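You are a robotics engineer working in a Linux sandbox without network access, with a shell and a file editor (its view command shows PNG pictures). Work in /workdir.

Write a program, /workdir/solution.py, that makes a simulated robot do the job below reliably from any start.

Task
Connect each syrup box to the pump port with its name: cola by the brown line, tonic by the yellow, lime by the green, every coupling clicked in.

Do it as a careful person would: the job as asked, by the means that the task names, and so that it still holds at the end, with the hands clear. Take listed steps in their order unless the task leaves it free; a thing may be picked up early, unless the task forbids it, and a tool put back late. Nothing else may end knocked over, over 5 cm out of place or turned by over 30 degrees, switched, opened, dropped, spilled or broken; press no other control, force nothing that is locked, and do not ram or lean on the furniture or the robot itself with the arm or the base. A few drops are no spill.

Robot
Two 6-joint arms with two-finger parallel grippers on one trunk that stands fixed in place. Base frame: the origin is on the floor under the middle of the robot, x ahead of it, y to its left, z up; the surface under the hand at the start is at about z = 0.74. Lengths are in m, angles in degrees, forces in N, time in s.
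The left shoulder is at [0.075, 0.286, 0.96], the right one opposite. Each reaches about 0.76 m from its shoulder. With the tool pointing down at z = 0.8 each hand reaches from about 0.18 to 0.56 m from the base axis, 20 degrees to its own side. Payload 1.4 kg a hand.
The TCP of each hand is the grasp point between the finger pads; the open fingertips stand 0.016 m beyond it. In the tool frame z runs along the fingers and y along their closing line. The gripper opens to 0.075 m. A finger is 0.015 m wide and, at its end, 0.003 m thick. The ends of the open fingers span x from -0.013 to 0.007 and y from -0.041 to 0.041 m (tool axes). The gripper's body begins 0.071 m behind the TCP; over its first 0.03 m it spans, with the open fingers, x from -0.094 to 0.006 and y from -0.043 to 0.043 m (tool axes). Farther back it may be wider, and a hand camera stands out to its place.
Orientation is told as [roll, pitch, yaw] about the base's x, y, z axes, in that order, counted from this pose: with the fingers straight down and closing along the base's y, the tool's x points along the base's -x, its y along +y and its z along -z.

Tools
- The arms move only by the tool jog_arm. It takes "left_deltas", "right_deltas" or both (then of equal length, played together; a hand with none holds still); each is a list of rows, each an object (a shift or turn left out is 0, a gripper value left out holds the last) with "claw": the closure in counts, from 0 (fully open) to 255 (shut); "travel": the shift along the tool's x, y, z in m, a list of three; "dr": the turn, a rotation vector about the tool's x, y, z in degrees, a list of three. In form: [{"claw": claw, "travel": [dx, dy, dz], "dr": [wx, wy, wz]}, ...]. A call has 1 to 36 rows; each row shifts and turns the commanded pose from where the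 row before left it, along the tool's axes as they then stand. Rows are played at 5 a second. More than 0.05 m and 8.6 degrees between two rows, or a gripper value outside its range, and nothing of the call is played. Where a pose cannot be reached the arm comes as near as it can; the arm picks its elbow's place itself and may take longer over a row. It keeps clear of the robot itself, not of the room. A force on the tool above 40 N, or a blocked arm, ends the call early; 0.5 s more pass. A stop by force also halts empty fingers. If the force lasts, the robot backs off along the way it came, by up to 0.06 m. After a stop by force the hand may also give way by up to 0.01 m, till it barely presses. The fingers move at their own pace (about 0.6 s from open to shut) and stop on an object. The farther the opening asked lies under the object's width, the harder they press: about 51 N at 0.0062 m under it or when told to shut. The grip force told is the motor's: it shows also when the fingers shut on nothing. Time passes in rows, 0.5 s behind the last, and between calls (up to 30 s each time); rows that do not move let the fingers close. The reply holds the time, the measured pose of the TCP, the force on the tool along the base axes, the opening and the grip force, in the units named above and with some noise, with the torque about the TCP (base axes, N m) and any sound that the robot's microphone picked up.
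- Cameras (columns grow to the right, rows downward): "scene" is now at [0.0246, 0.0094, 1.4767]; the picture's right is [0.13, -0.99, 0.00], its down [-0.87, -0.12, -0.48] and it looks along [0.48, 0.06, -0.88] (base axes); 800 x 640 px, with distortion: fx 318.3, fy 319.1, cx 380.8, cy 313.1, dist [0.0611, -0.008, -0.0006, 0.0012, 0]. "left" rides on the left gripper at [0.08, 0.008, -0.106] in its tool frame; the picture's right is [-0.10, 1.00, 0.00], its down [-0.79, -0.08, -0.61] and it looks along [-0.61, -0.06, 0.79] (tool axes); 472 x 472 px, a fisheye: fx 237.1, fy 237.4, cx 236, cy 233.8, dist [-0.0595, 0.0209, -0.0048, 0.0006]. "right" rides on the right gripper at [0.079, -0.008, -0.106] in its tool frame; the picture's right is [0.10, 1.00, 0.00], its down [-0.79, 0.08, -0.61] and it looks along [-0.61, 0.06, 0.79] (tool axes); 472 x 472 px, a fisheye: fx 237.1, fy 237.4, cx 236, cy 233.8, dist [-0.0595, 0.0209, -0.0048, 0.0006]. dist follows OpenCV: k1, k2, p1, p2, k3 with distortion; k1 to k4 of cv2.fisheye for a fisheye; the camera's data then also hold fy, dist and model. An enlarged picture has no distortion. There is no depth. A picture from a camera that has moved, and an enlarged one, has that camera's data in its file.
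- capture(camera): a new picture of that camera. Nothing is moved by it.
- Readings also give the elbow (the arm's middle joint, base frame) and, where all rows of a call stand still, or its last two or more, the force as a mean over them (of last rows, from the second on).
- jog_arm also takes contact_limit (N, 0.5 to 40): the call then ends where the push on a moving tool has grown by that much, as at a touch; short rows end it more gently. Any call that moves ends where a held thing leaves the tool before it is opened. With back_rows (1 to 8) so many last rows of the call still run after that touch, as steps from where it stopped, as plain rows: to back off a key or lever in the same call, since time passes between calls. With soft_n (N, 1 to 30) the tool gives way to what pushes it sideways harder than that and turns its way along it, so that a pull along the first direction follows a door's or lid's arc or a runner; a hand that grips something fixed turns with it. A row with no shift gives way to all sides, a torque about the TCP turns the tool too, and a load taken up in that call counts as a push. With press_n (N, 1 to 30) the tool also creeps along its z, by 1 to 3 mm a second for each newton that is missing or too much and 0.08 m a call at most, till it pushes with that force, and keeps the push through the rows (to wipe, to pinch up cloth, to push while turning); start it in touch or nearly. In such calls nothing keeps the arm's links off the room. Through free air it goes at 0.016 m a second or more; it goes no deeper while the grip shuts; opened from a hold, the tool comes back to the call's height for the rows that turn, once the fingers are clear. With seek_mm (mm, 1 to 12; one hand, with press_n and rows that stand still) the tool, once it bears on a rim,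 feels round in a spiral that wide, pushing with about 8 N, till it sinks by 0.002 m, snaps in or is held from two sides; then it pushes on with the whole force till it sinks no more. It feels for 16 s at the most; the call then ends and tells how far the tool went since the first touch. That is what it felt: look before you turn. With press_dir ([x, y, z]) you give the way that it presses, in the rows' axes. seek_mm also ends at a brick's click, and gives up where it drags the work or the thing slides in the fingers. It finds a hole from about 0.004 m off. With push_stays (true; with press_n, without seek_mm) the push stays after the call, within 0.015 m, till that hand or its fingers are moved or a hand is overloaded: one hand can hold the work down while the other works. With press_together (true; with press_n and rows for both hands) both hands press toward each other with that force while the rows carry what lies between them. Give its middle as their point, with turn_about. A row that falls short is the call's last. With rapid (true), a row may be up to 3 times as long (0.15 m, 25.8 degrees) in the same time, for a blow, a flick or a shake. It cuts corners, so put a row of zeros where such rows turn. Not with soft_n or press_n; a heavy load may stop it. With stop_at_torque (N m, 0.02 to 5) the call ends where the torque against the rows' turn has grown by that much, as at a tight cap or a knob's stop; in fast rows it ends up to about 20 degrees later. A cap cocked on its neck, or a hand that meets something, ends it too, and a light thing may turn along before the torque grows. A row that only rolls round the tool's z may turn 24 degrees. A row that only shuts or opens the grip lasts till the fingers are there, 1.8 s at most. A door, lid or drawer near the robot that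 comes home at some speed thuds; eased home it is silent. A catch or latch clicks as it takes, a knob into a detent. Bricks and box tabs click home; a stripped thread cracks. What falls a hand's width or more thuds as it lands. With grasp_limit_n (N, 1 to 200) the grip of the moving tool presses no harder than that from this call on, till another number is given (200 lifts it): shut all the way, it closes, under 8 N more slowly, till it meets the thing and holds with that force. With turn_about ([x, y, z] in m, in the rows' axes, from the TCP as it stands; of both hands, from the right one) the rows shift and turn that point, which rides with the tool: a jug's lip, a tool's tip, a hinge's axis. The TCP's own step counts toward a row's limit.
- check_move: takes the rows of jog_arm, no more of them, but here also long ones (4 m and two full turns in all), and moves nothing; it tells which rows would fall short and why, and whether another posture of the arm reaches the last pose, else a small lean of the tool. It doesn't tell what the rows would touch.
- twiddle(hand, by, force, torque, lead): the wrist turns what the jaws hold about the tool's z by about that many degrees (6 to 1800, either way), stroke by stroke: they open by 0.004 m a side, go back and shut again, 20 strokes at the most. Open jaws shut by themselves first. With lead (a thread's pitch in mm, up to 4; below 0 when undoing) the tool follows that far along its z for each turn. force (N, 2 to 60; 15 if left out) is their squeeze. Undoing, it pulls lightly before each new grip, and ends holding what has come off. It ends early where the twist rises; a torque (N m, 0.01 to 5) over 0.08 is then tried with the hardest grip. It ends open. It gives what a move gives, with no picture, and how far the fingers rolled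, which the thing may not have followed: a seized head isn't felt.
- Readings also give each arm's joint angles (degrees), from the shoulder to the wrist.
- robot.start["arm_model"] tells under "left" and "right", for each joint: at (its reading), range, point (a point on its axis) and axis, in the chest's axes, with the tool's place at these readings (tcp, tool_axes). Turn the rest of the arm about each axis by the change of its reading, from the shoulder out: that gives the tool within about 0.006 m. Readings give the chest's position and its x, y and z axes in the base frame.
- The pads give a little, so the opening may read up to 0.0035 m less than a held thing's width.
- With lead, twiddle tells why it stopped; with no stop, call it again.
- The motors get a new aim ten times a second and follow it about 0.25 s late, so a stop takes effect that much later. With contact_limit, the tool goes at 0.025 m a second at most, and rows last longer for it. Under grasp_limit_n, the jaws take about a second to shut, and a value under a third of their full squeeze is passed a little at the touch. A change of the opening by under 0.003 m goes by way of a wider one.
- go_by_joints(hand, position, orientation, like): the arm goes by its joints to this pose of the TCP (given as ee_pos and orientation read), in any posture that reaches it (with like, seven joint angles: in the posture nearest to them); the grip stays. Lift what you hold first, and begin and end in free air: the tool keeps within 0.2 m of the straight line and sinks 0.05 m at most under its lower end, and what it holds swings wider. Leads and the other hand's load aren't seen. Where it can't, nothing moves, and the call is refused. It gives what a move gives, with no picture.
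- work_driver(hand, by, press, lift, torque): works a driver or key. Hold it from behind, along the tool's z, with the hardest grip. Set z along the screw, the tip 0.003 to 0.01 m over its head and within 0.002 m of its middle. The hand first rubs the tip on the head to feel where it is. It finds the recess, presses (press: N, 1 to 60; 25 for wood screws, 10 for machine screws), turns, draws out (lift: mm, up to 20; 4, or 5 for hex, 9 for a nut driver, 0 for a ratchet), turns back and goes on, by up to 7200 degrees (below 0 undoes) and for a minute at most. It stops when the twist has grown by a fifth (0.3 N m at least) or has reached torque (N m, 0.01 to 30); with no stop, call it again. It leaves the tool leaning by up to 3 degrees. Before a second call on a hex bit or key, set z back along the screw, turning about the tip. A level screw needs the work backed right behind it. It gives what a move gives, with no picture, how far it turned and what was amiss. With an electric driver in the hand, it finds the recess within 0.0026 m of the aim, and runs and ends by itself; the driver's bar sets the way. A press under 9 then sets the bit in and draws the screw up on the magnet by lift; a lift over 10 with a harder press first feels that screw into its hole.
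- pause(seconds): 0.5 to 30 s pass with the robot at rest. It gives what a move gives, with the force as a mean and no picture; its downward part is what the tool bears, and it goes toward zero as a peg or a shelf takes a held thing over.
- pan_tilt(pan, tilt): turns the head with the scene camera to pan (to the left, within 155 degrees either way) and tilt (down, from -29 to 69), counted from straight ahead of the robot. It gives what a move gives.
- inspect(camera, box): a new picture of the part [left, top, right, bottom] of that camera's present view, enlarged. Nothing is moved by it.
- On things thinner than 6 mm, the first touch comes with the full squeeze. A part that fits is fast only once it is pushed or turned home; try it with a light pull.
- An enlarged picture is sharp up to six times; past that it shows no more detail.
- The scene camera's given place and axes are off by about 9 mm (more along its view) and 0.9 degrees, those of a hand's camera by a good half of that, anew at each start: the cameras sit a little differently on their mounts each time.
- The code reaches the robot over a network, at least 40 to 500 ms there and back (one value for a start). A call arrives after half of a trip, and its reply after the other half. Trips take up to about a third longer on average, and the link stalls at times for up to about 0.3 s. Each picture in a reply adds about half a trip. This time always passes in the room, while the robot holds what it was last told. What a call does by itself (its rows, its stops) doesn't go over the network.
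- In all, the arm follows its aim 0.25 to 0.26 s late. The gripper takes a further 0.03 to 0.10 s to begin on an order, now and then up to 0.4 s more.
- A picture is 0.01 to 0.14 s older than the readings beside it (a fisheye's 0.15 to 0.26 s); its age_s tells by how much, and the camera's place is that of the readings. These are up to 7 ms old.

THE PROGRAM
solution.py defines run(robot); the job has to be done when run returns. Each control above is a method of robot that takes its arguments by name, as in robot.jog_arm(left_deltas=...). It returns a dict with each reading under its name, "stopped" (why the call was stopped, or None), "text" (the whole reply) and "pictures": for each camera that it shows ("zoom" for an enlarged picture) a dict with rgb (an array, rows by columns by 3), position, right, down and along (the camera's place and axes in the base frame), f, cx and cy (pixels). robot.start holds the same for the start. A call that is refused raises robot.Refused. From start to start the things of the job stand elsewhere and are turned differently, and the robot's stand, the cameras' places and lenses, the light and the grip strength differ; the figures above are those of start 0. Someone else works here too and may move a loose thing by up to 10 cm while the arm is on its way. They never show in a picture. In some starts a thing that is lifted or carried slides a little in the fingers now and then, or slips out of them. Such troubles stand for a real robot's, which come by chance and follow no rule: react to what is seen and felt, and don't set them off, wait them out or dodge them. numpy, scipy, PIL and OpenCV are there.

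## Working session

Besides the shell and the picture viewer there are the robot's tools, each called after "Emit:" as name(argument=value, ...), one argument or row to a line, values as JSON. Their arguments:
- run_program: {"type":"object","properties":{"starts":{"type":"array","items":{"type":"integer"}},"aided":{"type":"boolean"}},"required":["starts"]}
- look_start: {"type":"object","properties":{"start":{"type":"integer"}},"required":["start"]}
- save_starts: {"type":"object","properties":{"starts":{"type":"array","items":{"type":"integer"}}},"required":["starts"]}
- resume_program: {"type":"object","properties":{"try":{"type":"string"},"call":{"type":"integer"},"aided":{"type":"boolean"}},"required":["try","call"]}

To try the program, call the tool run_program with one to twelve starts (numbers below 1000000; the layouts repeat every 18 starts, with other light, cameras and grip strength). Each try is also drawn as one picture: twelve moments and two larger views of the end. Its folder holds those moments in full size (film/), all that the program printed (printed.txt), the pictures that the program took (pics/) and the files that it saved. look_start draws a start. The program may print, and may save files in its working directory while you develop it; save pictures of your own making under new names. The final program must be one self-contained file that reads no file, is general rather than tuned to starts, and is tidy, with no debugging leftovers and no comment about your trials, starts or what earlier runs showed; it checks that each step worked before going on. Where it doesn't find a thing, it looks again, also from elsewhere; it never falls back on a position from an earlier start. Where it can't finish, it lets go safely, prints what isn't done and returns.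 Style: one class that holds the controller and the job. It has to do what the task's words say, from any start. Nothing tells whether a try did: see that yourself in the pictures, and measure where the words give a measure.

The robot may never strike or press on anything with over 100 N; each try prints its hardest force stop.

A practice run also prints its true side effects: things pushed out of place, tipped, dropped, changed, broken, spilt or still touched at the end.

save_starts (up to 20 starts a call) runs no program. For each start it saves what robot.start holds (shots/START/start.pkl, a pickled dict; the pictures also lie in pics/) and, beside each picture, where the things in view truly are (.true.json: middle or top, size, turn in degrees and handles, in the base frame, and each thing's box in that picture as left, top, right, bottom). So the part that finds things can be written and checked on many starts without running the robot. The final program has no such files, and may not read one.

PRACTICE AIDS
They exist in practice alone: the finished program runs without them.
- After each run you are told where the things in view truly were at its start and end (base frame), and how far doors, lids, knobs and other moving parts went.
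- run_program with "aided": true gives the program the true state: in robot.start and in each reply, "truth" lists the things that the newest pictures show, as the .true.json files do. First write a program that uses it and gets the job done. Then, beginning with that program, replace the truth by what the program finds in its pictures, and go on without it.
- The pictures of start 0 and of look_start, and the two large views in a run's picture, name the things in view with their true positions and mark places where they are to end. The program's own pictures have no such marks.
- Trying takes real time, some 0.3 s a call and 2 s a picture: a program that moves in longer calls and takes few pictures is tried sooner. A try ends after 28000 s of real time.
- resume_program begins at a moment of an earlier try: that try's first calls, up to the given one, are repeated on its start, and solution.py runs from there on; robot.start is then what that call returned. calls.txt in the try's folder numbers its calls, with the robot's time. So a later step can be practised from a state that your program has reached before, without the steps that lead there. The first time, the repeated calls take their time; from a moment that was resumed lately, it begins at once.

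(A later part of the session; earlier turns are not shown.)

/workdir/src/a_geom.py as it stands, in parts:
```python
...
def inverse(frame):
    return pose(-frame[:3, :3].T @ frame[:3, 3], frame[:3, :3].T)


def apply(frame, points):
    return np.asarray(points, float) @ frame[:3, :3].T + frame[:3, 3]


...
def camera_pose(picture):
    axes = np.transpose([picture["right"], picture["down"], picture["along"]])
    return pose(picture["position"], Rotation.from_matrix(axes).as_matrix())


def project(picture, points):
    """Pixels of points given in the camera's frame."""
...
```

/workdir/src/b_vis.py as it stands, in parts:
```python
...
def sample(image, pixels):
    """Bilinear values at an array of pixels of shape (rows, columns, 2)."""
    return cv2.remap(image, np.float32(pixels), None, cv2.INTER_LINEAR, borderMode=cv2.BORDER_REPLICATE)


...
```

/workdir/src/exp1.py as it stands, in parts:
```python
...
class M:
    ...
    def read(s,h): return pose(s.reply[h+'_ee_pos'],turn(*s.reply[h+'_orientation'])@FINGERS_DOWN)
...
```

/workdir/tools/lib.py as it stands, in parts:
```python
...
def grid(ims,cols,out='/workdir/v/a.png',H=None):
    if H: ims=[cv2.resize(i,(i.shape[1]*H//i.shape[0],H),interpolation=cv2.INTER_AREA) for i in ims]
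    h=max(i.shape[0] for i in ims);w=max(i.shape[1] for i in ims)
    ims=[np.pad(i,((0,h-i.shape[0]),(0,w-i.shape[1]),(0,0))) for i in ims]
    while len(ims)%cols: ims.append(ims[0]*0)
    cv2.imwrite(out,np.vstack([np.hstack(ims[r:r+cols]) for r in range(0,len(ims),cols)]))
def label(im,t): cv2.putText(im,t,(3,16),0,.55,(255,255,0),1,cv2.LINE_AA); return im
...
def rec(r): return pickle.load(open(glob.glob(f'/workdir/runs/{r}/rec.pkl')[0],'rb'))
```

```bash
cd /workdir && cat src/b_vis.py && cat src/exp1.py && cat tools/lib.py
```

```text
# ---------------------------------------------------------------- picture processing

def log_image(rgb, blur=1.0):
    return np.log(cv2.GaussianBlur(rgb.astype(np.float32), (0, 0), blur) + 10)


def sample(image, pixels):
    """Bilinear values at an array of pixels of shape (rows, columns, 2)."""
    return cv2.remap(image, np.float32(pixels), None, cv2.INTER_LINEAR, borderMode=cv2.BORDER_REPLICATE)


def tints(rgb, blur=1.0):
    """For each line colour, how strongly each pixel has it, from 0 (like the table) to 1."""
    logs = log_image(rgb, blur)
    red, yellow = logs[..., 0] - logs[..., 1], logs[..., 1] - logs[..., 2]
    wood = (logs[..., 0] > np.percentile(logs[..., 0], 50)) & (yellow > 0.1) & (yellow < 0.65) & (red > -0.05)
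    wood_red, wood_yellow = (np.median(red[wood]), np.median(yellow[wood])) if wood.any() else (0.15, 0.3)
    red, yellow = red - wood_red, yellow - wood_yellow
    return {"green": np.clip(np.minimum((-red - 0.1) / 0.35, (yellow + 0.2) / 0.2), 0, 1),
            "brown": np.clip((red - 0.5 * np.maximum(yellow, 0) - 0.02) / 0.2, 0, 1),
            "yellow": np.clip(np.minimum((yellow - np.abs(red) - 0.15) / 0.35, (red + 0.25) / 0.1), 0, 1)}


def edge_maps(rgb, blur, bins=8):
    """The strength, from 0 to 1, of edges across each of several directions."""
    down, right = np.gradient(log_image(rgb, blur) - log_image(rgb, 3 * blur), axis=(0, 1))
    maps = []
    for angle in np.arange(bins) * np.pi / bins:
        across = np.linalg.norm(right * np.cos(angle) + down * np.sin(angle), axis=2)
        along = np.linalg.norm(down * np.cos(angle) - right * np.sin(angle), axis=2)
        strength = np.maximum(across - along, 0).astype(np.float32) * blur
        maps.append(strength / (strength + 0.06))
    return maps


def pixel_normals(picture, frame, points, tangents):
    """Pixels of a model's edge points, and the directions across the edges there."""
    pixels = project(picture, apply(frame, points))
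    along = project(picture, apply(frame, points + 1e-4 * tangents)) - pixels
    along /= np.maximum(np.linalg.norm(along, axis=1, keepdims=True), 1e-12)
    return pixels, np.c_[along[:, 1], -along[:, 0]]


def shifted_views(image, pixels, reach, stride):
    """For each pixel, the image's values over a square grid of shifts."""
    shifts = np.arange(-reach, reach + 1, stride)
    columns = np.clip(np.rint(pixels[:, :1]).astype(int) + shifts, 0, image.shape[1] - 1)
    rows = np.clip(np.rint(pixels[:, 1:]).astype(int) + shifts, 0, image.shape[0] - 1)
    return image[rows[:, :, None], columns[:, None, :]]


def slid(picture, frame, shift):
    """The frame moved at its depth so that its picture shifts by so many pixels."""
    return pose(np.r_[np.asarray(shift) * frame[2, 3] / picture["f"], 0]) @ frame


def deeper(frame, distance):
    """The frame moved away from the camera along its line of sight."""
    return pose(distance * frame[:3, 3] / np.linalg.norm(frame[:3, 3])) @ frame


def match_edges(picture, model, guesses, window, tint=None, tinted=None):
    """Of the guessed poses, each slid about by up to window, the one whose edges fit best, and how well.

    With tint, a pose counts for more where that picture is bright at the model's tinted points.
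    """
    scale = picture["f"] / guesses[0][2, 3]
    reach, stride = int(window * scale), max(1, int(round(0.0004 * scale)))
    maps = edge_maps(picture["rgb"], max(1.2, 0.0003 * scale))
    edges = model(inverse(guesses[0])[:3, 3])
    best = (guesses[0], -1.0)
    for guess in guesses:
        pixels, normals = pixel_normals(picture, guess, *edges)
        bins = np.rint(np.arctan2(normals[:, 1], normals[:, 0]) * len(maps) / np.pi).astype(int) % len(maps)
        score = sum(shifted_views(maps[k], pixels[bins == k], reach, stride).sum(axis=0) for k in set(bins)) / len(bins)
        if tint is not None:
            score *= 0.4 + 0.6 * shifted_views(tint, project(picture, apply(guess, tinted)), reach, stride).mean(axis=0)
        row, column = np.unravel_index(score.argmax(), score.shape)
        if score[row, column] > best[1]:
            best = (slid(picture, guess, stride * np.array([column, row]) - reach), score[row, column])
    return best


def nearest_edges(image, pixels, normals, reach):
    """How far along each normal the best edge lies, and its strength."""
    steps = np.arange(-reach - 1, reach + 1.1, 0.5)
    lines = pixels[:, None] + steps[:, None] * normals[:, None]
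    along = normals[:, None, ::-1] * [1, -1]
    profiles = np.mean([sample(image, lines + side * along) for side in (-1.5, 0, 1.5)], axis=0)
    strength = np.linalg.norm(profiles[:, 2:] - profiles[:, :-2], axis=2)
    peaks = (strength[:, 1:-1] >= strength[:, :-2]) & (strength[:, 1:-1] >= strength[:, 2:])
    merit = peaks * np.sqrt(strength[:, 1:-1]) * np.exp(-0.5 * (steps[2:-2] / reach) ** 2)
    best, index = merit.argmax(axis=1), np.arange(len(pixels))
    before, peak, after = (strength[index, best + k] for k in range(3))
    fine = 0.25 * (before - after) / np.minimum(before - 2 * peak + after, -1e-9)
    height, width = image.shape[:2]
    inside = ((pixels > 3) & (pixels < [width - 4, height - 4])).all(axis=1) & peaks.any(axis=1)
    return steps[best + 2] + np.clip(fine, -0.5, 0.5), np.where(inside, peak, 0)


def fit_edges(picture, model, frame, expected, spread, reaches):
    """Fits a model's edges to a picture. Gives its pose in the camera's frame and the share of edges found.

    model(eye) lists the edge points and tangents that show from eye; spread tells how far each of the six
    coordinates may stray from the expected pose.
    """
    image = np.sqrt(cv2.GaussianBlur(picture["rgb"].astype(np.float32), (0, 0), 0.8))
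    for reach in reaches:
        points, tangents = model(inverse(frame)[:3, 3])
        pixels, normals = pixel_normals(picture, frame, points, tangents)
        distance, strength = nearest_edges(image, pixels, normals, reach)
        targets, trust = pixels + distance[:, None] * normals, np.clip((strength - 0.05) / 0.25, 0, 1)

        def misses(step):
            return np.sum((project(picture, apply(nudged(frame, step), points)) - targets) * normals, axis=1)

        slopes = np.transpose([(misses(1e-6 * unit) + distance) / 1e-6 for unit in np.eye(6)])
        step, drift = np.zeros(6), offset(expected, frame)
        for _ in range(6):
            weights = 0.3 * trust / (1 + ((slopes @ step - distance) / (0.3 * reach)) ** 2)
            step = np.linalg.solve(slopes.T @ (slopes * weights[:, None]) + np.diag(spread ** -2.0),
                                   slopes.T @ (weights * distance) - drift / spread ** 2)
        found = np.mean(trust * (np.abs(misses(step)) < 1.2))
        frame = nudged(frame, step)
    return frame, found


def spread(millimetres, degrees):
    return np.r_[np.ones(3) * millimetres / 1000, np.radians(np.ones(3) * degrees)]


def along_segment(start, end, count):
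    fractions = (np.arange(count)[:, None] + 0.75) / (count + 0.5)
    span = np.subtract(end, start)
    return start + fractions * span, np.tile(span / np.linalg.norm(span), (count, 1))


def joined(edges):
    points, tangents = zip(*edges)
    return np.vstack(points), np.vstack(tangents)


# ---------------------------------------------------------------- the coupling, seen from a hand

def coupling_edges(eye):
    """The edges of the bevelled eight-sided body that show from eye."""
    half, radius = BODY_LENGTH / 2, BODY_WIDTH / 2
    profile = np.array([(-half, 0), (-half, radius - REAR_BEVEL), (REAR_BEVEL - half, radius),
                        (half - FRONT_BEVEL, radius), (half, radius - FRONT_BEVEL), (half, 0)])

    def vertex(ring, side):
        angle, reach = (side - 0.5) * np.pi / 4, profile[ring, 1] / np.cos(np.pi / 8)
        return np.array([profile[ring, 0], reach * np.sin(angle), reach * np.cos(angle)])

    def shows(band, side):
        (run, rise), angle = profile[band + 1] - profile[band], side * np.pi / 4
        return (eye - vertex(band, side)) @ [-rise, run * np.sin(angle), run * np.cos(angle)] > 0

    edges = []
    for side in range(8):
        if shows(2, side) or shows(2, side - 1):
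            edges.append(along_segment(vertex(2, side), vertex(3, side), 8))
        for ring in range(1, 5):
            if side != 4 and (shows(ring - 1, side) or shows(ring, side)):
                edges.append(along_segment(vertex(ring, side), vertex(ring, side + 1), 5))
    return joined(edges)


def match_coupling(picture, colour, guesses, window):
    angles = np.radians([-90, -60, -30, 0, 30, 60, 90])
    rear_face = 0.0068 * np.c_[np.zeros(7), np.sin(angles), np.cos(angles)] - [BODY_LENGTH / 2, 0, 0]
    return match_edges(picture, coupling_edges, guesses, window, tints(picture["rgb"], 1.5)[colour], rear_face)


def find_lying_coupling(picture, colour, expected, window):
    """The pose, in the camera's frame, of a coupling on the table near the expected one, or None."""
    wide = window > 0.008
    guesses = [deeper(expected @ pose(rotation=turn(yaw=yaw)), depth)
               for yaw in ((0, -7, 7, -14, 14) if wide else (0, -5, 5))
               for depth in ((0, -0.008, 0.008, -0.016, 0.016) if wide else (0, -0.005, 0.005))]
    frame, score = match_coupling(picture, colour, guesses, window)
    frame, found = fit_edges(picture, coupling_edges, frame, frame, spread(10, [3, 3, 6]), (5, 4, 3, 2, 2))
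    return frame, score, found


def find_held_coupling(picture, colour, expected, window):
    """The pose, in the camera's frame, of a coupling between the fingers, or None."""
    guesses = [deeper(expected @ pose(rotation=turn(pitch=pitch)), depth)
               for pitch in (0, -3, 3, -6, 6, -9, 9) for depth in (0, -0.004, 0.004)]
    frame, score = match_coupling(picture, colour, guesses, window)
    frame, found = fit_edges(picture, coupling_edges, frame, frame, spread(5, [2, 4, 2]), (5, 4, 3, 2, 2))
    return frame, score, found


# ---------------------------------------------------------------- the fingers, seen from their hand

FP=[0.003,0.0062,0.005,0.032]
def finger_edges(width):
    """The outline of both fingertips in the tool's frame."""
    edges = []
    for side in (1, -1):
        inner = side * width / 2
        corner, tip = np.array([0.007, inner, 0.016]), np.array([0.007 - 0.011, inner, 0.016])
        outer = corner + [0, side * FP[0], 0]
        edges += [along_segment(corner + [0, 0.2 * side * FP[0], 0], outer - [0, 0.2 * side * FP[0], 0], 6), along_segment(corner, tip, 6),
                  along_segment(tip, tip + [-FP[3], 0, -0.03], 10),
                  along_segment(outer, outer + [0, side * FP[2], -0.02], 10)]
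    return joined(edges)


import pickle
np.set_printoptions(precision=4,suppress=True,linewidth=200)
class M:
    def __init__(s,robot):
        s.robot=robot; s.reply=robot.start
        s.chain={h:arm_chain(robot.start,h) for h in HANDS}
        s.aim={h:s.read(h) for h in HANDS}
        s.fish={h:robot.start['pictures'][h] for h in HANDS}
        s.mount={h:inverse(s.read(h))@camera_pose(s.fish[h]) for h in HANDS}
        s.truth={}; s.note(robot.start); s.rec=[]
    def note(s,o):
        for t in o.get('truth') or []:
            k=t['name']+('' if 'coupling' not in t['name'] else ' L' if t['centre'][1]>.08 else ' R'); s.truth[k]=t
    def read(s,h): return pose(s.reply[h+'_ee_pos'],turn(*s.reply[h+'_orientation'])@FINGERS_DOWN)
    def joints(s,h,f=None): return solve_joints(s.chain[h],s.read(h) if f is None else f,np.radians(s.reply[h+'_joint angles'])[JOINTS])
    def play(s,h,poses,width=None,step=.04,hold=1,**kw):
        rows=[];at=s.aim[h]
        for g in poses:
            d=offset(at,g); n=int(max(1,np.ceil(np.linalg.norm(d[:3])/step),np.ceil(np.degrees(np.linalg.norm(d[3:]))/8)))
            a=at
            for i in range(1,n+1):
                b=nudged(at,d*i/n); e=offset(a,b); rows.append({'travel':e[:3].tolist(),'dr':np.degrees(e[3:]).tolist()}); a=b
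            at=g
        rows+=[{'travel':[0,0,0]} for _ in range(hold)]
        if width is not None: rows[0]['claw']=int(round(255*(1-width/.075)))
        s.reply=s.robot.jog_arm(**{h+'_deltas':rows},**kw); s.aim[h]=at
        extra=[l for l in s.reply['text'].split('\n') if not l.startswith(('left_','right_','t:','chest','head')) and 'joints allow' not in l]
        if extra: print('   !',s.reply['t'],extra)
        if s.reply['stopped']: s.aim[h]=s.read(h)
    def place(s,h,goal,sign,n=2,**kw):
        q=s.joints(h,goal); lag=FRICTION_LAG*sign
        for i in range(n):
            s.play(h,[forward(s.chain[h],q-1.2*FRICTION_LAG*sign-np.radians(.7)*sign)[0]],hold=1,**kw)
            s.play(h,[forward(s.chain[h],q+lag)[0]],step=.008,hold=2)
            e=q-s.joints(h); lag=lag+e
            print('  place',np.degrees(e).round(2),((goal-s.read(h))[:3,3]*1e3).round(1))
    def zoom(s,h,pt_tool,half,tag):
        uv=project(s.fish[h],apply(inverse(s.mount[h]),pt_tool))[0]
        o=s.robot.inspect(camera=h,box=[int(uv[0]-half),int(uv[1]-half),int(uv[0]+half),int(uv[1]+half)]); s.note(o)
        s.rec.append(dict(tag=tag,hand=h,pic=o['pictures']['zoom'],tool=s.read(h),width=s.reply[h+'_width'],truth=dict(s.truth)))
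def run(robot):
    m=M(robot)
    m.play('left',[tool_pose([.27,.46,.99])]); m.play('right',[tool_pose([.27,-.42,.99])])
    robot.pan_tilt(pan=5,tilt=60)
    o=robot.capture(camera='scene'); m.note(o); sp=o['pictures']['scene']
    m.rec.append(dict(tag='scene',pic=sp,truth=dict(m.truth)))
    for k in m.truth:
        if 'coupling' in k or 'syrup' in k: print(k,m.truth[k]['centre'],m.truth[k]['yaw'])
    for name,col in LINES.items():
        for h,side,yaw in(('left','L',90),('right','R',-90)):
            t=m.truth[f'{col} coupling {side}']; c=np.array(t['centre']); print(col,side)
            R=tool_pose([0,0,0],30,yaw)[:3,:3]; ax=turn(0,0,yaw)[:,0]
            g=pose(c-.006*ax+[0,0,-.007]-R@FINGER_CORNER,R); up=pose([0,0,.03])
            m.play(h,[pose([0,0,.1])@g,up@g],width=.075,hold=2)
            m.zoom(h,FINGER_CORNER,85,'open '+col)
            m.play(h,[up@g],width=.036,hold=2)
            m.zoom(h,FINGER_CORNER+[.008,0,.012],60,'hover '+col)
            e=(up@g-m.read(h))[:3,3]; e[2]=0
            m.play(h,[pose(e)@g],step=.008,hold=2); print('  at',((g-m.read(h))[:3,3]*1e3).round(1),m.reply[h+'_wrist_force'])
            m.zoom(h,FINGER_CORNER,45,'down '+col)
            m.play(h,[m.aim[h]],width=0,hold=5); print('  grip',m.reply[h+'_width'],m.reply[h+'_finger_force'])
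            m.zoom(h,FINGER_CORNER,45,'shut '+col)
            m.play(h,[pose([0,0,.06])@g],step=.02)
            if side=='L':
                b=m.truth[name.lower()+' syrup box']; P=pose([*b['centre'][:2],.78],turn(0,0,b['yaw']+90))@pose([-.081,0,0])
            else:
                b=m.truth.get('syrup pump unit') or dict(centre=[.6,-.11],yaw=-90); P=pose([*b['centre'][:2],.78],turn(0,0,b['yaw']+90))@pose([-.081,{'COLA':.08,'LIME':0,'TONIC':-.08}[name],0])
            held=inverse(g)@pose(c,turn(0,0,yaw))
            pre=lambda gap:P@pose([-gap-.029,0,0])@inverse(held)
            m.play(h,[pose([0,0,.04])@pre(.05),pre(.04)],hold=2)
            m.zoom(h,FINGER_CORNER+[-.02,0,0],100,'far '+col)
            m.zoom(h,FINGER_CORNER+[-.012,0,0],45,'far45 '+col)
            sg=np.sign(m.joints(h,pre(.01))-m.joints(h,pre(.02)))
            m.place(h,pre(.015),sg,n=3)
            m.zoom(h,FINGER_CORNER+[-.012,0,0],45,'near '+col)
            m.play(h,[pose([0,0,.04])@pre(.05)])
            m.play(h,[pose([0,0,.06])@g,pose([0,0,.006])@g]); m.play(h,[m.aim[h]],width=.036,hold=3)
            m.play(h,[pose([0,0,.12])@g,tool_pose([.3,.4 if h=='left' else -.36,.95])])
    pickle.dump(m.rec,open('rec.pkl','wb'))
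import pickle,glob,sys,time
def load_src(ns):
    for f in sorted(glob.glob('/workdir/src/[a-d]_*.py')): exec(compile(open(f).read(),f,'exec'),ns)
load_src(globals())
np.set_printoptions(precision=4,suppress=True,linewidth=200)
def draw(pic,frame,pts,im=None,col=(255,0,255),S=1):
    if im is None: im=cv2.resize(pic['rgb'][:,:,::-1],None,fx=S,fy=S,interpolation=cv2.INTER_CUBIC)
    for p in project(pic,apply(frame,pts)): cv2.circle(im,tuple(int(v) for v in np.rint(((p+.5)*S-.5)*16)),12,col,-1,cv2.LINE_AA,4)
    return im
def grid(ims,cols,out='/workdir/v/a.png',H=None):
    if H: ims=[cv2.resize(i,(i.shape[1]*H//i.shape[0],H),interpolation=cv2.INTER_AREA) for i in ims]
    h=max(i.shape[0] for i in ims);w=max(i.shape[1] for i in ims)
    ims=[np.pad(i,((0,h-i.shape[0]),(0,w-i.shape[1]),(0,0))) for i in ims]
    while len(ims)%cols: ims.append(ims[0]*0)
    cv2.imwrite(out,np.vstack([np.hstack(ims[r:r+cols]) for r in range(0,len(ims),cols)]))
def label(im,t): cv2.putText(im,t,(3,16),0,.55,(255,255,0),1,cv2.LINE_AA); return im
def ang(f): return Rotation.from_matrix(f[:3,:3]).as_euler('xyz',degrees=True).round(1)
def rec(r): return pickle.load(open(glob.glob(f'/workdir/runs/{r}/rec.pkl')[0],'rb'))
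```

```bash
cd /workdir && cat tools/recm.py tools/t4.py tools/t1.py && python3 - <<'E'
exec(open('tools/lib.py').read())
R=rec('007_start0')
for i,r in enumerate(R): print(i,r['tag'],r.get('hand'),end=' | ')
ims=[label(np.ascontiguousarray(r['pic']['rgb'][:,:,::-1]),r['tag']) for r in R if r['tag'].startswith(('far','near'))][:12]
grid(ims,3,H=400)
E
ls runs runs/007_start0; cat runs/007_start0/printed.txt | head -60
```

```text
import sys,pickle,cv2,numpy as np
# recm.py out cols size rec:idx,idx...
out,cols,H=sys.argv[1],int(sys.argv[2]),int(sys.argv[3]); ims=[]
for a in sys.argv[4:]:
    f,ix=a.split(':'); rec=pickle.load(open(f'runs/{f}/rec.pkl','rb'))
    for i in eval('['+ix+']'):
        r=rec[i]; im=r['pic']['rgb'][:,:,::-1].copy(); im=cv2.resize(im,(H*im.shape[1]//im.shape[0],H),interpolation=cv2.INTER_AREA)
        cv2.putText(im,f"{i} {r['tag']} {r.get('hand','')}",(3,14),0,.5,(255,0,255),1); ims.append(im)
W=max(i.shape[1] for i in ims)
ims=[np.pad(i,((0,0),(0,W-i.shape[1]),(0,0))) for i in ims]
while len(ims)%cols: ims.append(ims[0]*0)
cv2.imwrite(out,np.vstack([np.hstack(ims[r:r+cols]) for r in range(0,len(ims),cols)]))
exec(open('tools/lib.py').read())
ims=[]
for run in ('007_start0','007_start13'):
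    R=rec(run)
    for i,r in enumerate(R):
        if r['tag'].split()[0] not in('open','hover') or i>10: continue
        pic=r['pic']; exp=inverse(camera_pose(pic))@r['tool']; m=lambda eye:finger_edges(r['width'])
        f,s=match_edges(pic,m,[deeper(exp,d) for d in np.arange(-.012,.0121,.002)],.008)
        f,fd=fit_edges(pic,m,f,f,spread(5,.3),(4,3,2,2))
        print(run,i,r['tag'],r['width'],s,fd,offset(exp,f)*[1e3,1e3,1e3,57,57,57])
        if i in (2,9):
            im=draw(pic,f,m(0)[0],S=3); c=(project(pic,apply(f,FINGER_CORNER))[0]*3).astype(int); ims.append(im[c[1]-80:c[1]+260,c[0]-480:c[0]+480])
grid(ims,2)
exec(open('tools/lib.py').read())
ims=[];fits=[]
for run in ('007_start0','007_start13'):
    R=rec(run)
    for i,r in enumerate(R):
        if 'hand' not in r: continue
        kind,col=r['tag'].split(); pic=r['pic']; cam=camera_pose(pic); t0=time.time()
        if kind in('open','hover','down'):
            t=r['truth'][f"{col} coupling {r['hand'][0].upper()}"]
            exp=inverse(cam)@pose(t['centre'],turn(yaw=t['yaw']+(-90 if r['hand']=='left' else 90)))
            f,s,fd=find_lying_coupling(pic,col,exp,.02); last=f
            w=cam@f; info=f"{((w[:3,3]-t['centre'])*1e3).round(1)} {ang(inverse(cam@exp)@w)}"
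        elif r['width']>.01:
            if kind=='shut':
                L=inverse(r['tool'])@cam@last; a=ang(pose(rotation=FINGERS_DOWN)@L)
                held=inverse(cam)@r['tool']@pose([L[0,3],0,L[2,3]],FINGERS_DOWN@turn(pitch=a[1]))
            f,s,fd=find_held_coupling(pic,col,held,.008 if kind=='shut' else .003); held=f
            L=inverse(r['tool'])@cam@f; info=f"{(L[:3,3]*1e3).round(1)} {ang(pose(rotation=FINGERS_DOWN)@L)} tip {(apply(L,[.029,0,0])*1e3).round(1)}"
        else: continue
        print(run[-2:],i,r['tag'],r['hand'][0],'%.2f %.2f'%(s,fd),info,'%.1fs'%(time.time()-t0)) if kind not in('open',) else 0
        if fd>.35: fits.append((pic,f))
        if (run,i) in [('007_start0',k) for k in (2,7,16,18,21)]+[('007_start13',k) for k in (37,42,35)]: ims.append(label(draw(pic,f,coupling_edges(inverse(f)[:3,3])[0],S=1.5)[60:620,130:600].copy(),r['tag']))
grid(ims,4); pickle.dump(fits,open('v/fits.pkl','wb'))
0 scene None | 1 open green left | 2 hover green left | 3 down green left | 4 shut green left | 5 far green left | 6 far45 green left | 7 near green left | 8 open green right | 9 hover green right | 10 down green right | 11 shut green right | 12 far green right | 13 far45 green right | 14 near green right | 15 open brown left | 16 hover brown left | 17 down brown left | 18 shut brown left | 19 far brown left | 20 far45 brown left | 21 near brown left | 22 open brown right | 23 hover brown right | 24 down brown right | 25 shut brown right | 26 far brown right | 27 far45 brown right | 28 near brown right | 29 open yellow left | 30 hover yellow left | 31 down yellow left | 32 shut yellow left | 33 far yellow left | 34 far45 yellow left | 35 near yellow left | 36 open yellow right | 37 hover yellow right | 38 down yellow right | 39 shut yellow right | 40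 far yellow right | 41 far45 yellow right | 42 near yellow right | runs:
002_start10
003_start10
004_start10
005_start10
006_start10
007_start0
007_start13

runs/007_start0:
calls.txt
film
film.png
pics
printed.txt
rec.pkl
solution.py
green coupling L [0.421, 0.259, 0.749] 180.0
green coupling R [0.446, -0.272, 0.749] 180.0
brown coupling L [0.381, 0.272, 0.749] 179.0
brown coupling R [0.399, -0.26, 0.749] 179.0
yellow coupling L [0.301, 0.276, 0.749] 178.0
yellow coupling R [0.313, -0.256, 0.749] 179.0
syrup pump unit [0.556, -0.141, 0.794] -89.0
lime syrup box [0.571, 0.05, 0.786] -90.0
tonic syrup box [0.571, 0.155, 0.786] -90.0
cola syrup box [0.571, 0.26, 0.786] -90.0
green L
  at [-2.3  1.7 -7.7] [-0.5, 0.2, 0.6]
  grip 0.0164 51.4
  place [ 0.04 -0.12 -0.56  0.14 -0.06  0.13] [ 2.6 -2.6  3.4]
  place [ 0.08  0.31 -0.36  0.36  0.27 -0.09] [ 0.1  0.2 -0.9]
  place [-0.14 -0.04  0.19 -0.33 -0.09 -0.18] [ 0.7  0.7 -0.2]
green R
  at [-0.9 -0.8 -9.8] [0.0, 0.0, 1.0]
  grip 0.0 39.1
  place [-0.28 -0.16 -0.27  0.1  -0.02  0.03] [ 2.6 -0.8  2.2]
  place [ 0.01  0.1   0.16 -0.32  0.13 -0.18] [-0.  -0.5 -0.9]
  place [ 0.04  0.17 -0.33  0.25 -0.07 -0.03] [0.6 0.8 0.1]
brown L
  at [-1.1  0.8 -6.6] [0.5, 0.4, 1.0]
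  grip 0.0162 50.7
  place [ 0.08 -0.07 -0.7   0.31  0.39  0.04] [4.1 0.1 3.2]
  place [-0.09 -0.14  0.12  0.09 -0.2   0.01] [-0.8  0.1  0.2]
  place [-0.13  0.23  0.13 -0.48 -0.2  -0.21] [ 0.4  0.4 -1.3]
brown R
   ! 121.8 ['right hand out of reach, approached as far as the arm can: row 12 (row 12: joint 6 at its end (1 is at the shoulder); short by 0.008 m and 3.0 degrees)']
  at [ -4.   -0.3 -81.7] [0.2, 0.2, 0.5]
  grip 0.0 39.3
  place [  0.41  10.41   2.72 -13.14   2.58   2.88] [ 11.8   5.5 -70.7]
  place [ 0.25  3.03 -3.03  0.56  1.46  1.23] [ 9.   4.7 -7.4]
  place [ 0.03  0.13 -1.03  0.65 -0.01 -0.14] [3.1 2.5 3.1]
yellow L
  at [-0.7  0.4 -3.6] [0.3, 0.4, 0.2]
  grip 0.0163 51.5
  place [ 0.13 -0.05 -0.66  0.18  0.32  0.1 ] [ 3.8 -1.7  3.2]
  place [-0.07  0.24 -0.13  0.11 -0.01  0.16] [-0.   0.4 -1.1]
  place [-0.15 -0.09 -0.06  0.05 -0.26 -0.15] [0.6 0.2 0.8]
yellow R
  at [ -1.5   1.5 -78.2] [-0.4, -1.8, 1.5]
  grip 0.0 38.6
  place [  1.65   9.99   6.21 -17.34   3.24   3.7 ] [  3.7   5.  -67.1]
  place [ 0.64  4.69 -2.78 -1.32  0.99  0.87] [ 11.4   4.6 -13.8]
  place [-0.03  0.35 -1.66  1.34  0.18 -0.02] [5.6 0.6 3.3]
```

View /workdir/v/a.png

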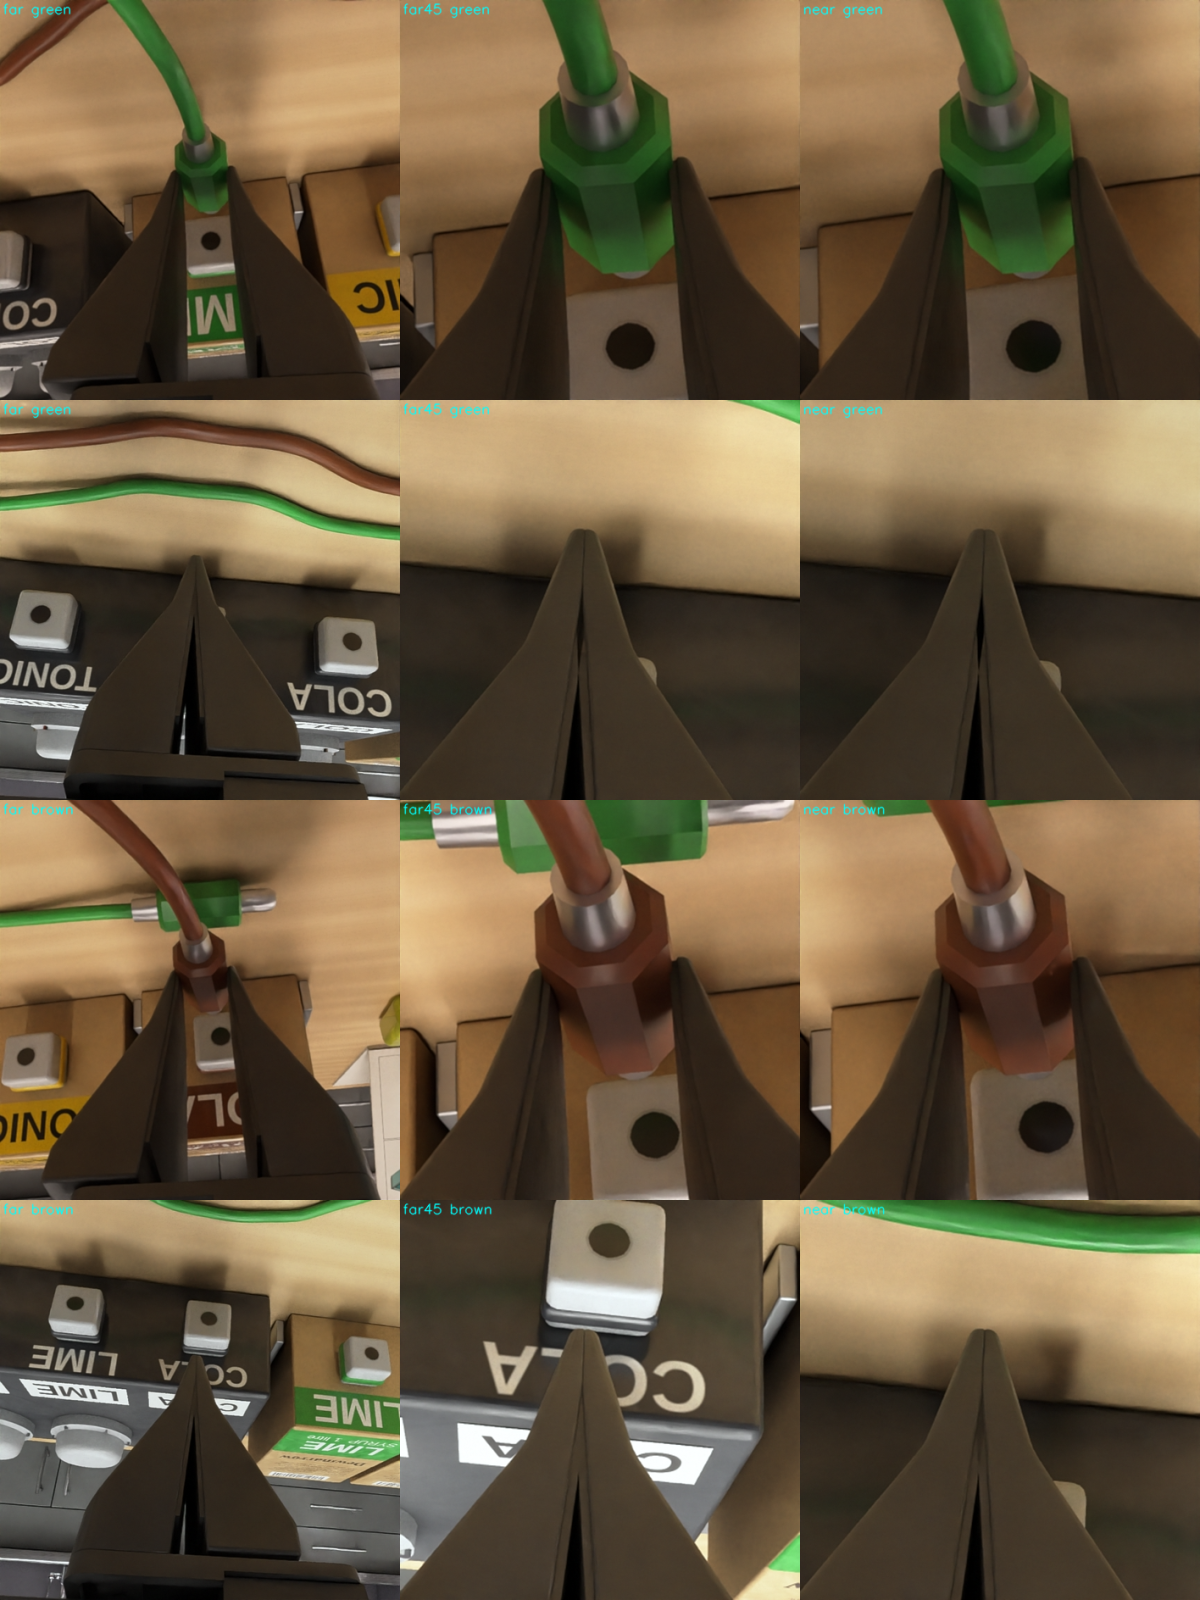

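```bash
cd /workdir && python3 - <<'E'
exec(open('tools/lib.py').read())
ims=[]
for run in ('007_start0','007_start13'):
    R=rec(run)
    ims+=[label(cv2.resize(np.ascontiguousarray(r['pic']['rgb'][::-1,::-1,::-1]),None,fx=1.4,fy=1.4,interpolation=cv2.INTER_CUBIC),r['tag']) for r in R if r['tag'].split()[0]=='far']
grid([ims[i] for i in (4,5,6,7,8,9)],3)
print({k:v for k,v in R[5]['pic'].items() if k!='rgb'})
for k,v in R[5]['truth'].items(): print(k,{a:b for a,b in v.items() if a not in('name','box')})
E
```

```text
{'position': array([0.3408, 0.0568, 0.8505]), 'right': array([0.069 , 0.9964, 0.0497]), 'down': array([ 0.3714, -0.0719,  0.9257]), 'along': array([ 0.9259, -0.0454, -0.375 ]), 'f': 476.6, 'cx': 224.7, 'cy': 243.5, 'age_s': 0.211}
green line {'centre': [0.479, 0.012, 0.744], 'corners': [[0.47, -0.228, 0.749], [0.47, -0.228, 0.749], [0.491, 0.252, 0.749], [0.491, 0.252, 0.749]], 'top_z': 0.749}
green coupling L {'centre': [0.493, 0.278, 0.749], 'size': [0.018, 0.018, 0.056], 'yaw': 171.0, 'tilt': 90, 'foot_top_z': [0.74, 0.758]}
green coupling R {'centre': [0.469, -0.254, 0.749], 'size': [0.018, 0.018, 0.056], 'yaw': 174.0, 'tilt': 90, 'foot_top_z': [0.74, 0.758]}
brown line {'centre': [0.427, 0.014, 0.744], 'corners': [[0.423, -0.226, 0.749], [0.423, -0.226, 0.749], [0.432, 0.254, 0.749], [0.432, 0.254, 0.749]], 'top_z': 0.749}
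brown coupling L {'centre': [0.432, 0.28, 0.749], 'size': [0.018, 0.018, 0.056], 'yaw': 176.0, 'tilt': 90, 'foot_top_z': [0.74, 0.758]}
brown coupling R {'centre': [0.423, -0.252, 0.749], 'size': [0.018, 0.018, 0.056], 'yaw': 176.0, 'tilt': 90, 'foot_top_z': [0.74, 0.758]}
yellow line {'centre': [0.359, 0.005, 0.744], 'corners': [[0.346, -0.235, 0.749], [0.372, 0.245, 0.749], [0.372, 0.245, 0.749], [0.346, -0.235, 0.749]], 'top_z': 0.749}
yellow coupling L {'centre': [0.373, 0.27, 0.749], 'size': [0.018, 0.018, 0.056], 'yaw': 174.0, 'tilt': 90, 'foot_top_z': [0.74, 0.758]}
yellow coupling R {'centre': [0.345, -0.261, 0.749], 'size': [0.018, 0.018, 0.056], 'yaw': 174.0, 'tilt': 90, 'foot_top_z': [0.74, 0.758]}
syrup pump unit {'centre': [0.6, -0.161, 0.794], 'size': [0.25, 0.162, 0.108], 'yaw': -95.0, 'tilt': 0, 'foot_top_z': [0.74, 0.848]}
lime syrup box {'centre': [0.621, 0.05, 0.786], 'size': [0.095, 0.162, 0.092], 'yaw': -90.0, 'tilt': 0, 'foot_top_z': [0.74, 0.832]}
teal takeaway box left front ear {'centre': [0.357, 0.423, 0.741], 'handles': [[0.365, 0.405, 0.741]], 'moves': 'turns', 'axis': [-1.0, 0.0, 0.0], 'pivot': [0.356, 0.447, 0.741], 'now': 0.0, 'shut_open': [90.0, 0.0]}
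tonic syrup box {'centre': [0.621, 0.155, 0.786], 'size': [0.095, 0.162, 0.092], 'yaw': -90.0, 'tilt': 0, 'foot_top_z': [0.74, 0.832]}
teal takeaway box inner wall {'centre': [0.455, 0.379, 0.741], 'handles': [[0.455, 0.368, 0.741]], 'moves': 'turns', 'axis': [-1.0, 0.0, 0.0], 'pivot': [0.455, 0.398, 0.741], 'now': 0.0, 'shut_open': [90.0, 0.0]}
teal takeaway box wall top {'centre': [0.455, 0.401, 0.741], 'moves': 'turns', 'axis': [-1.0, 0.0, 0.0], 'pivot': [0.455, 0.405, 0.741], 'now': 0.0, 'shut_open': [90.0, 0.0]}
teal takeaway box left side {'centre': [0.357, 0.528, 0.741], 'moves': 'turns', 'axis': [0.0, 1.0, 0.0], 'pivot': [0.376, 0.528, 0.741], 'now': 0.0, 'shut_open': [90.0, 0.0]}
small green bottle {'centre': [0.315, -0.615, 0.802], 'size': [0.046, 0.046, 0.125], 'yaw': -14.0, 'tilt': 0, 'foot_top_z': [0.74, 0.865]}
small purple bottle {'centre': [0.4, -0.615, 0.802], 'size': [0.046, 0.046, 0.125], 'yaw': 5.0, 'tilt': 0, 'foot_top_z': [0.74, 0.865]}
teal takeaway box left back ear {'centre': [0.357, 0.631, 0.741], 'handles': [[0.365, 0.647, 0.741]], 'moves': 'turns', 'axis': [1.0, 0.0, 0.0], 'pivot': [0.356, 0.609, 0.741], 'now': 0.0, 'shut_open': [90.0, 0.0]}
teal takeaway box front wall {'centre': [0.455, 0.424, 0.741], 'moves': 'turns', 'axis': [-1.0, 0.0, 0.0], 'pivot': [0.455, 0.444, 0.741], 'now': -0.0, 'shut_open': [90.0, 0.0]}
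cola syrup box {'centre': [0.621, 0.26, 0.786], 'size': [0.095, 0.162, 0.092], 'yaw': -90.0, 'tilt': 0, 'foot_top_z': [0.74, 0.832]}
teal takeaway box right front ear {'centre': [0.554, 0.423, 0.741], 'handles': [[0.549, 0.405, 0.741]], 'moves': 'turns', 'axis': [-1.0, 0.0, 0.0], 'pivot': [0.554, 0.447, 0.741], 'now': 0.0, 'shut_open': [90.0, 0.0]}
```

View /workdir/v/a.png

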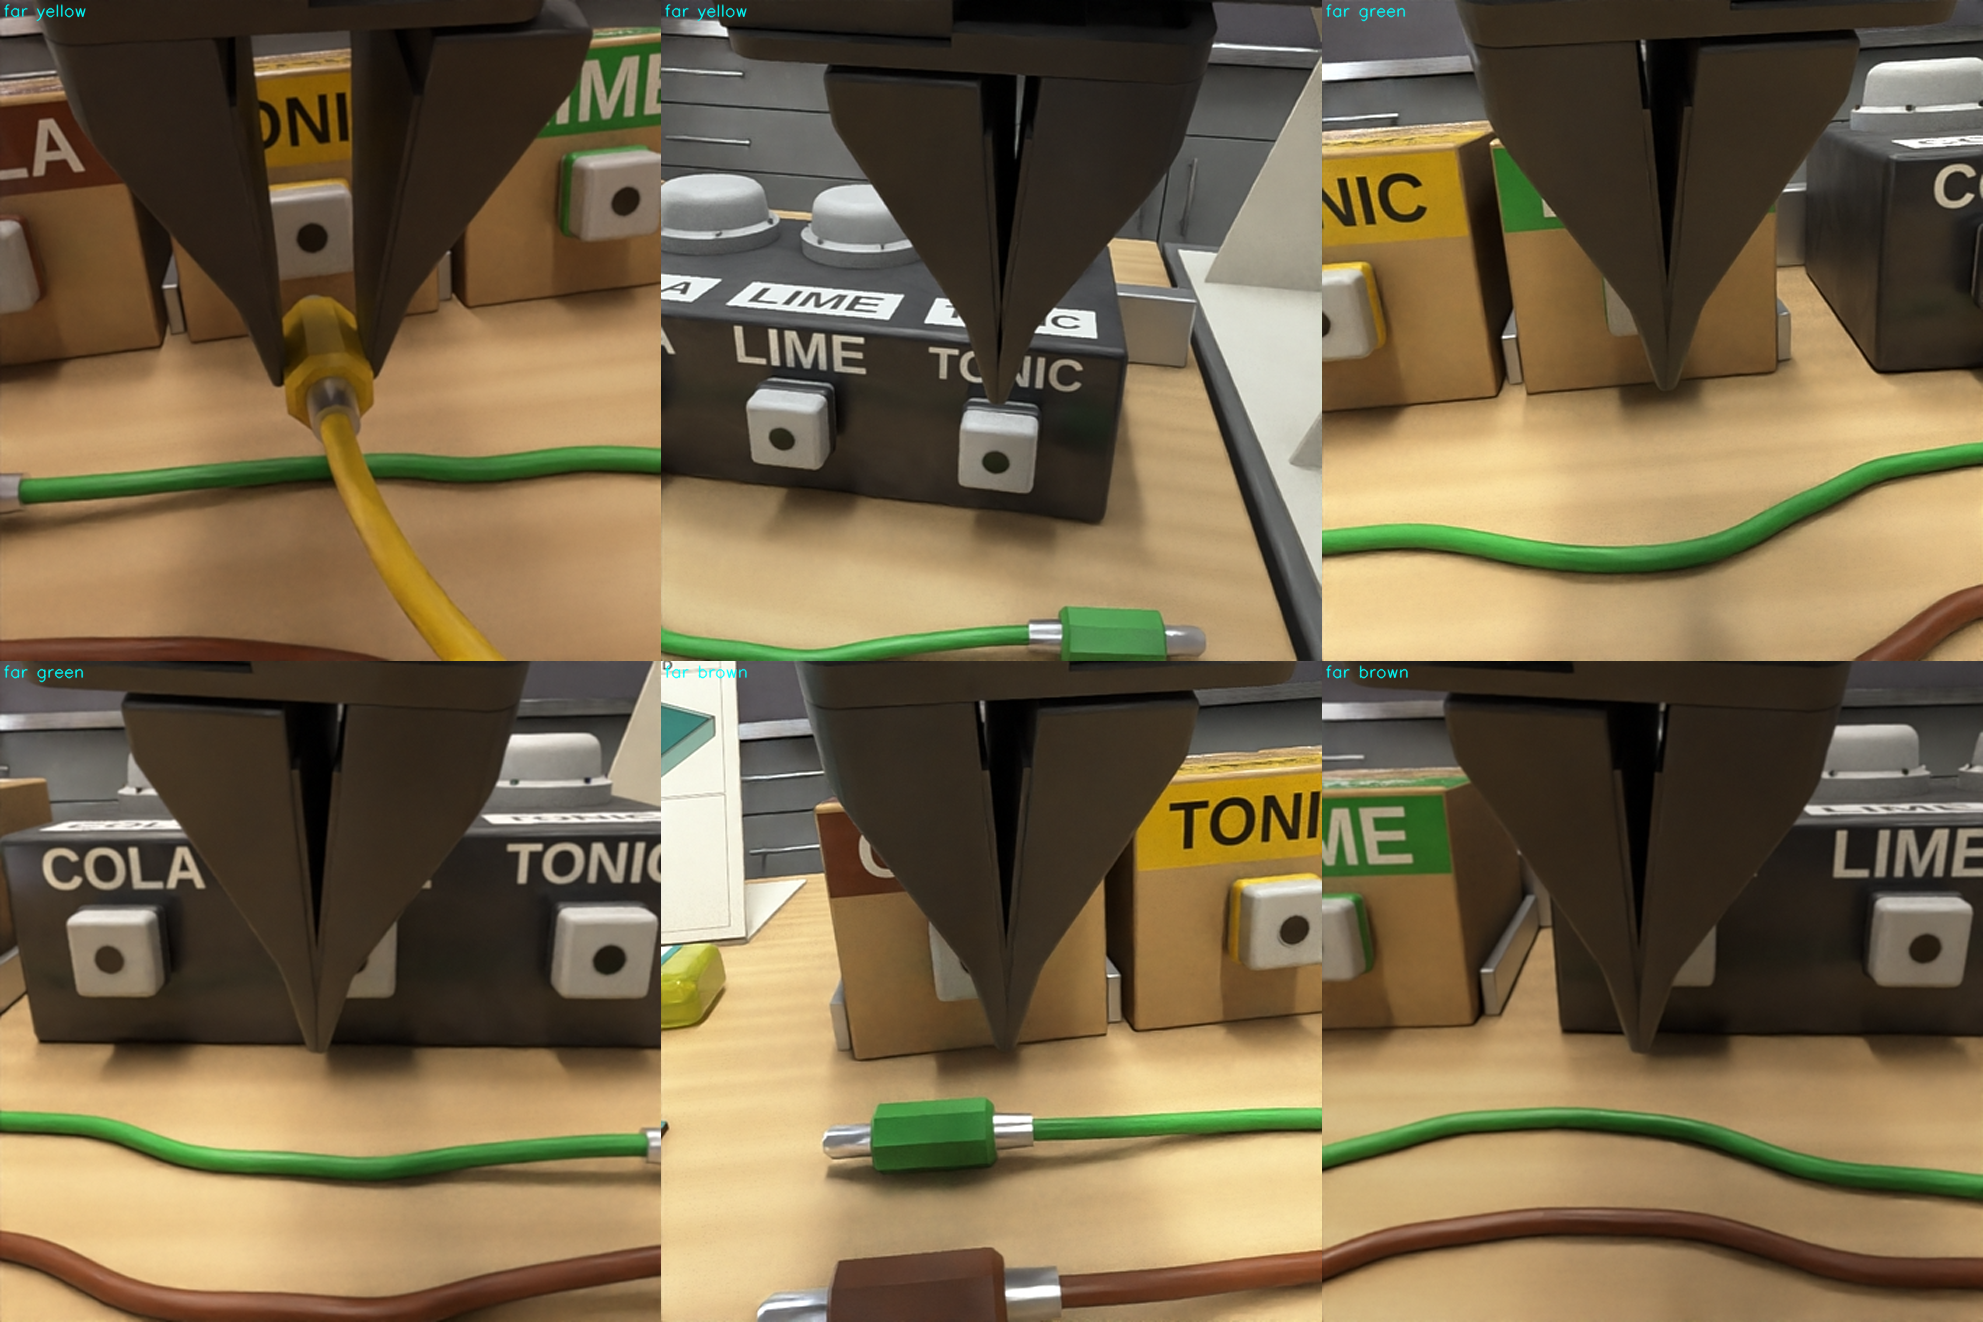

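```bash
cd /workdir && python3 - <<'E'
exec(open('tools/lib.py').read())
# rectify onto plane x=0.007 of the tool
ims=[]
for run,i in (('007_start0',33),('007_start0',1),('007_start13',8),('007_start0',12)):
    r=rec(run)[i]; pic=r['pic']; exp=inverse(camera_pose(pic))@r['tool']
    ys,zs=np.meshgrid(np.arange(-.06,.06,.00025),np.arange(.03,-.08,-.00025))
    px=project(pic,apply(exp,np.c_[np.full(ys.size,.007),ys.ravel(),zs.ravel()])).reshape(*ys.shape,2)
    im=sample(np.ascontiguousarray(pic['rgb'][:,:,::-1]),px); im=(255*(im/255.)**.6).astype(np.uint8)
    for k in range(0,480,40): cv2.line(im,(k,0),(k,440),(255,0,255),1)
    for k in range(0,440,40): cv2.line(im,(0,k),(480,k),(255,0,255),1)
    ims.append(label(im,str(r['width'])))
grid(ims,4)
E
```

```text
(no output)
```

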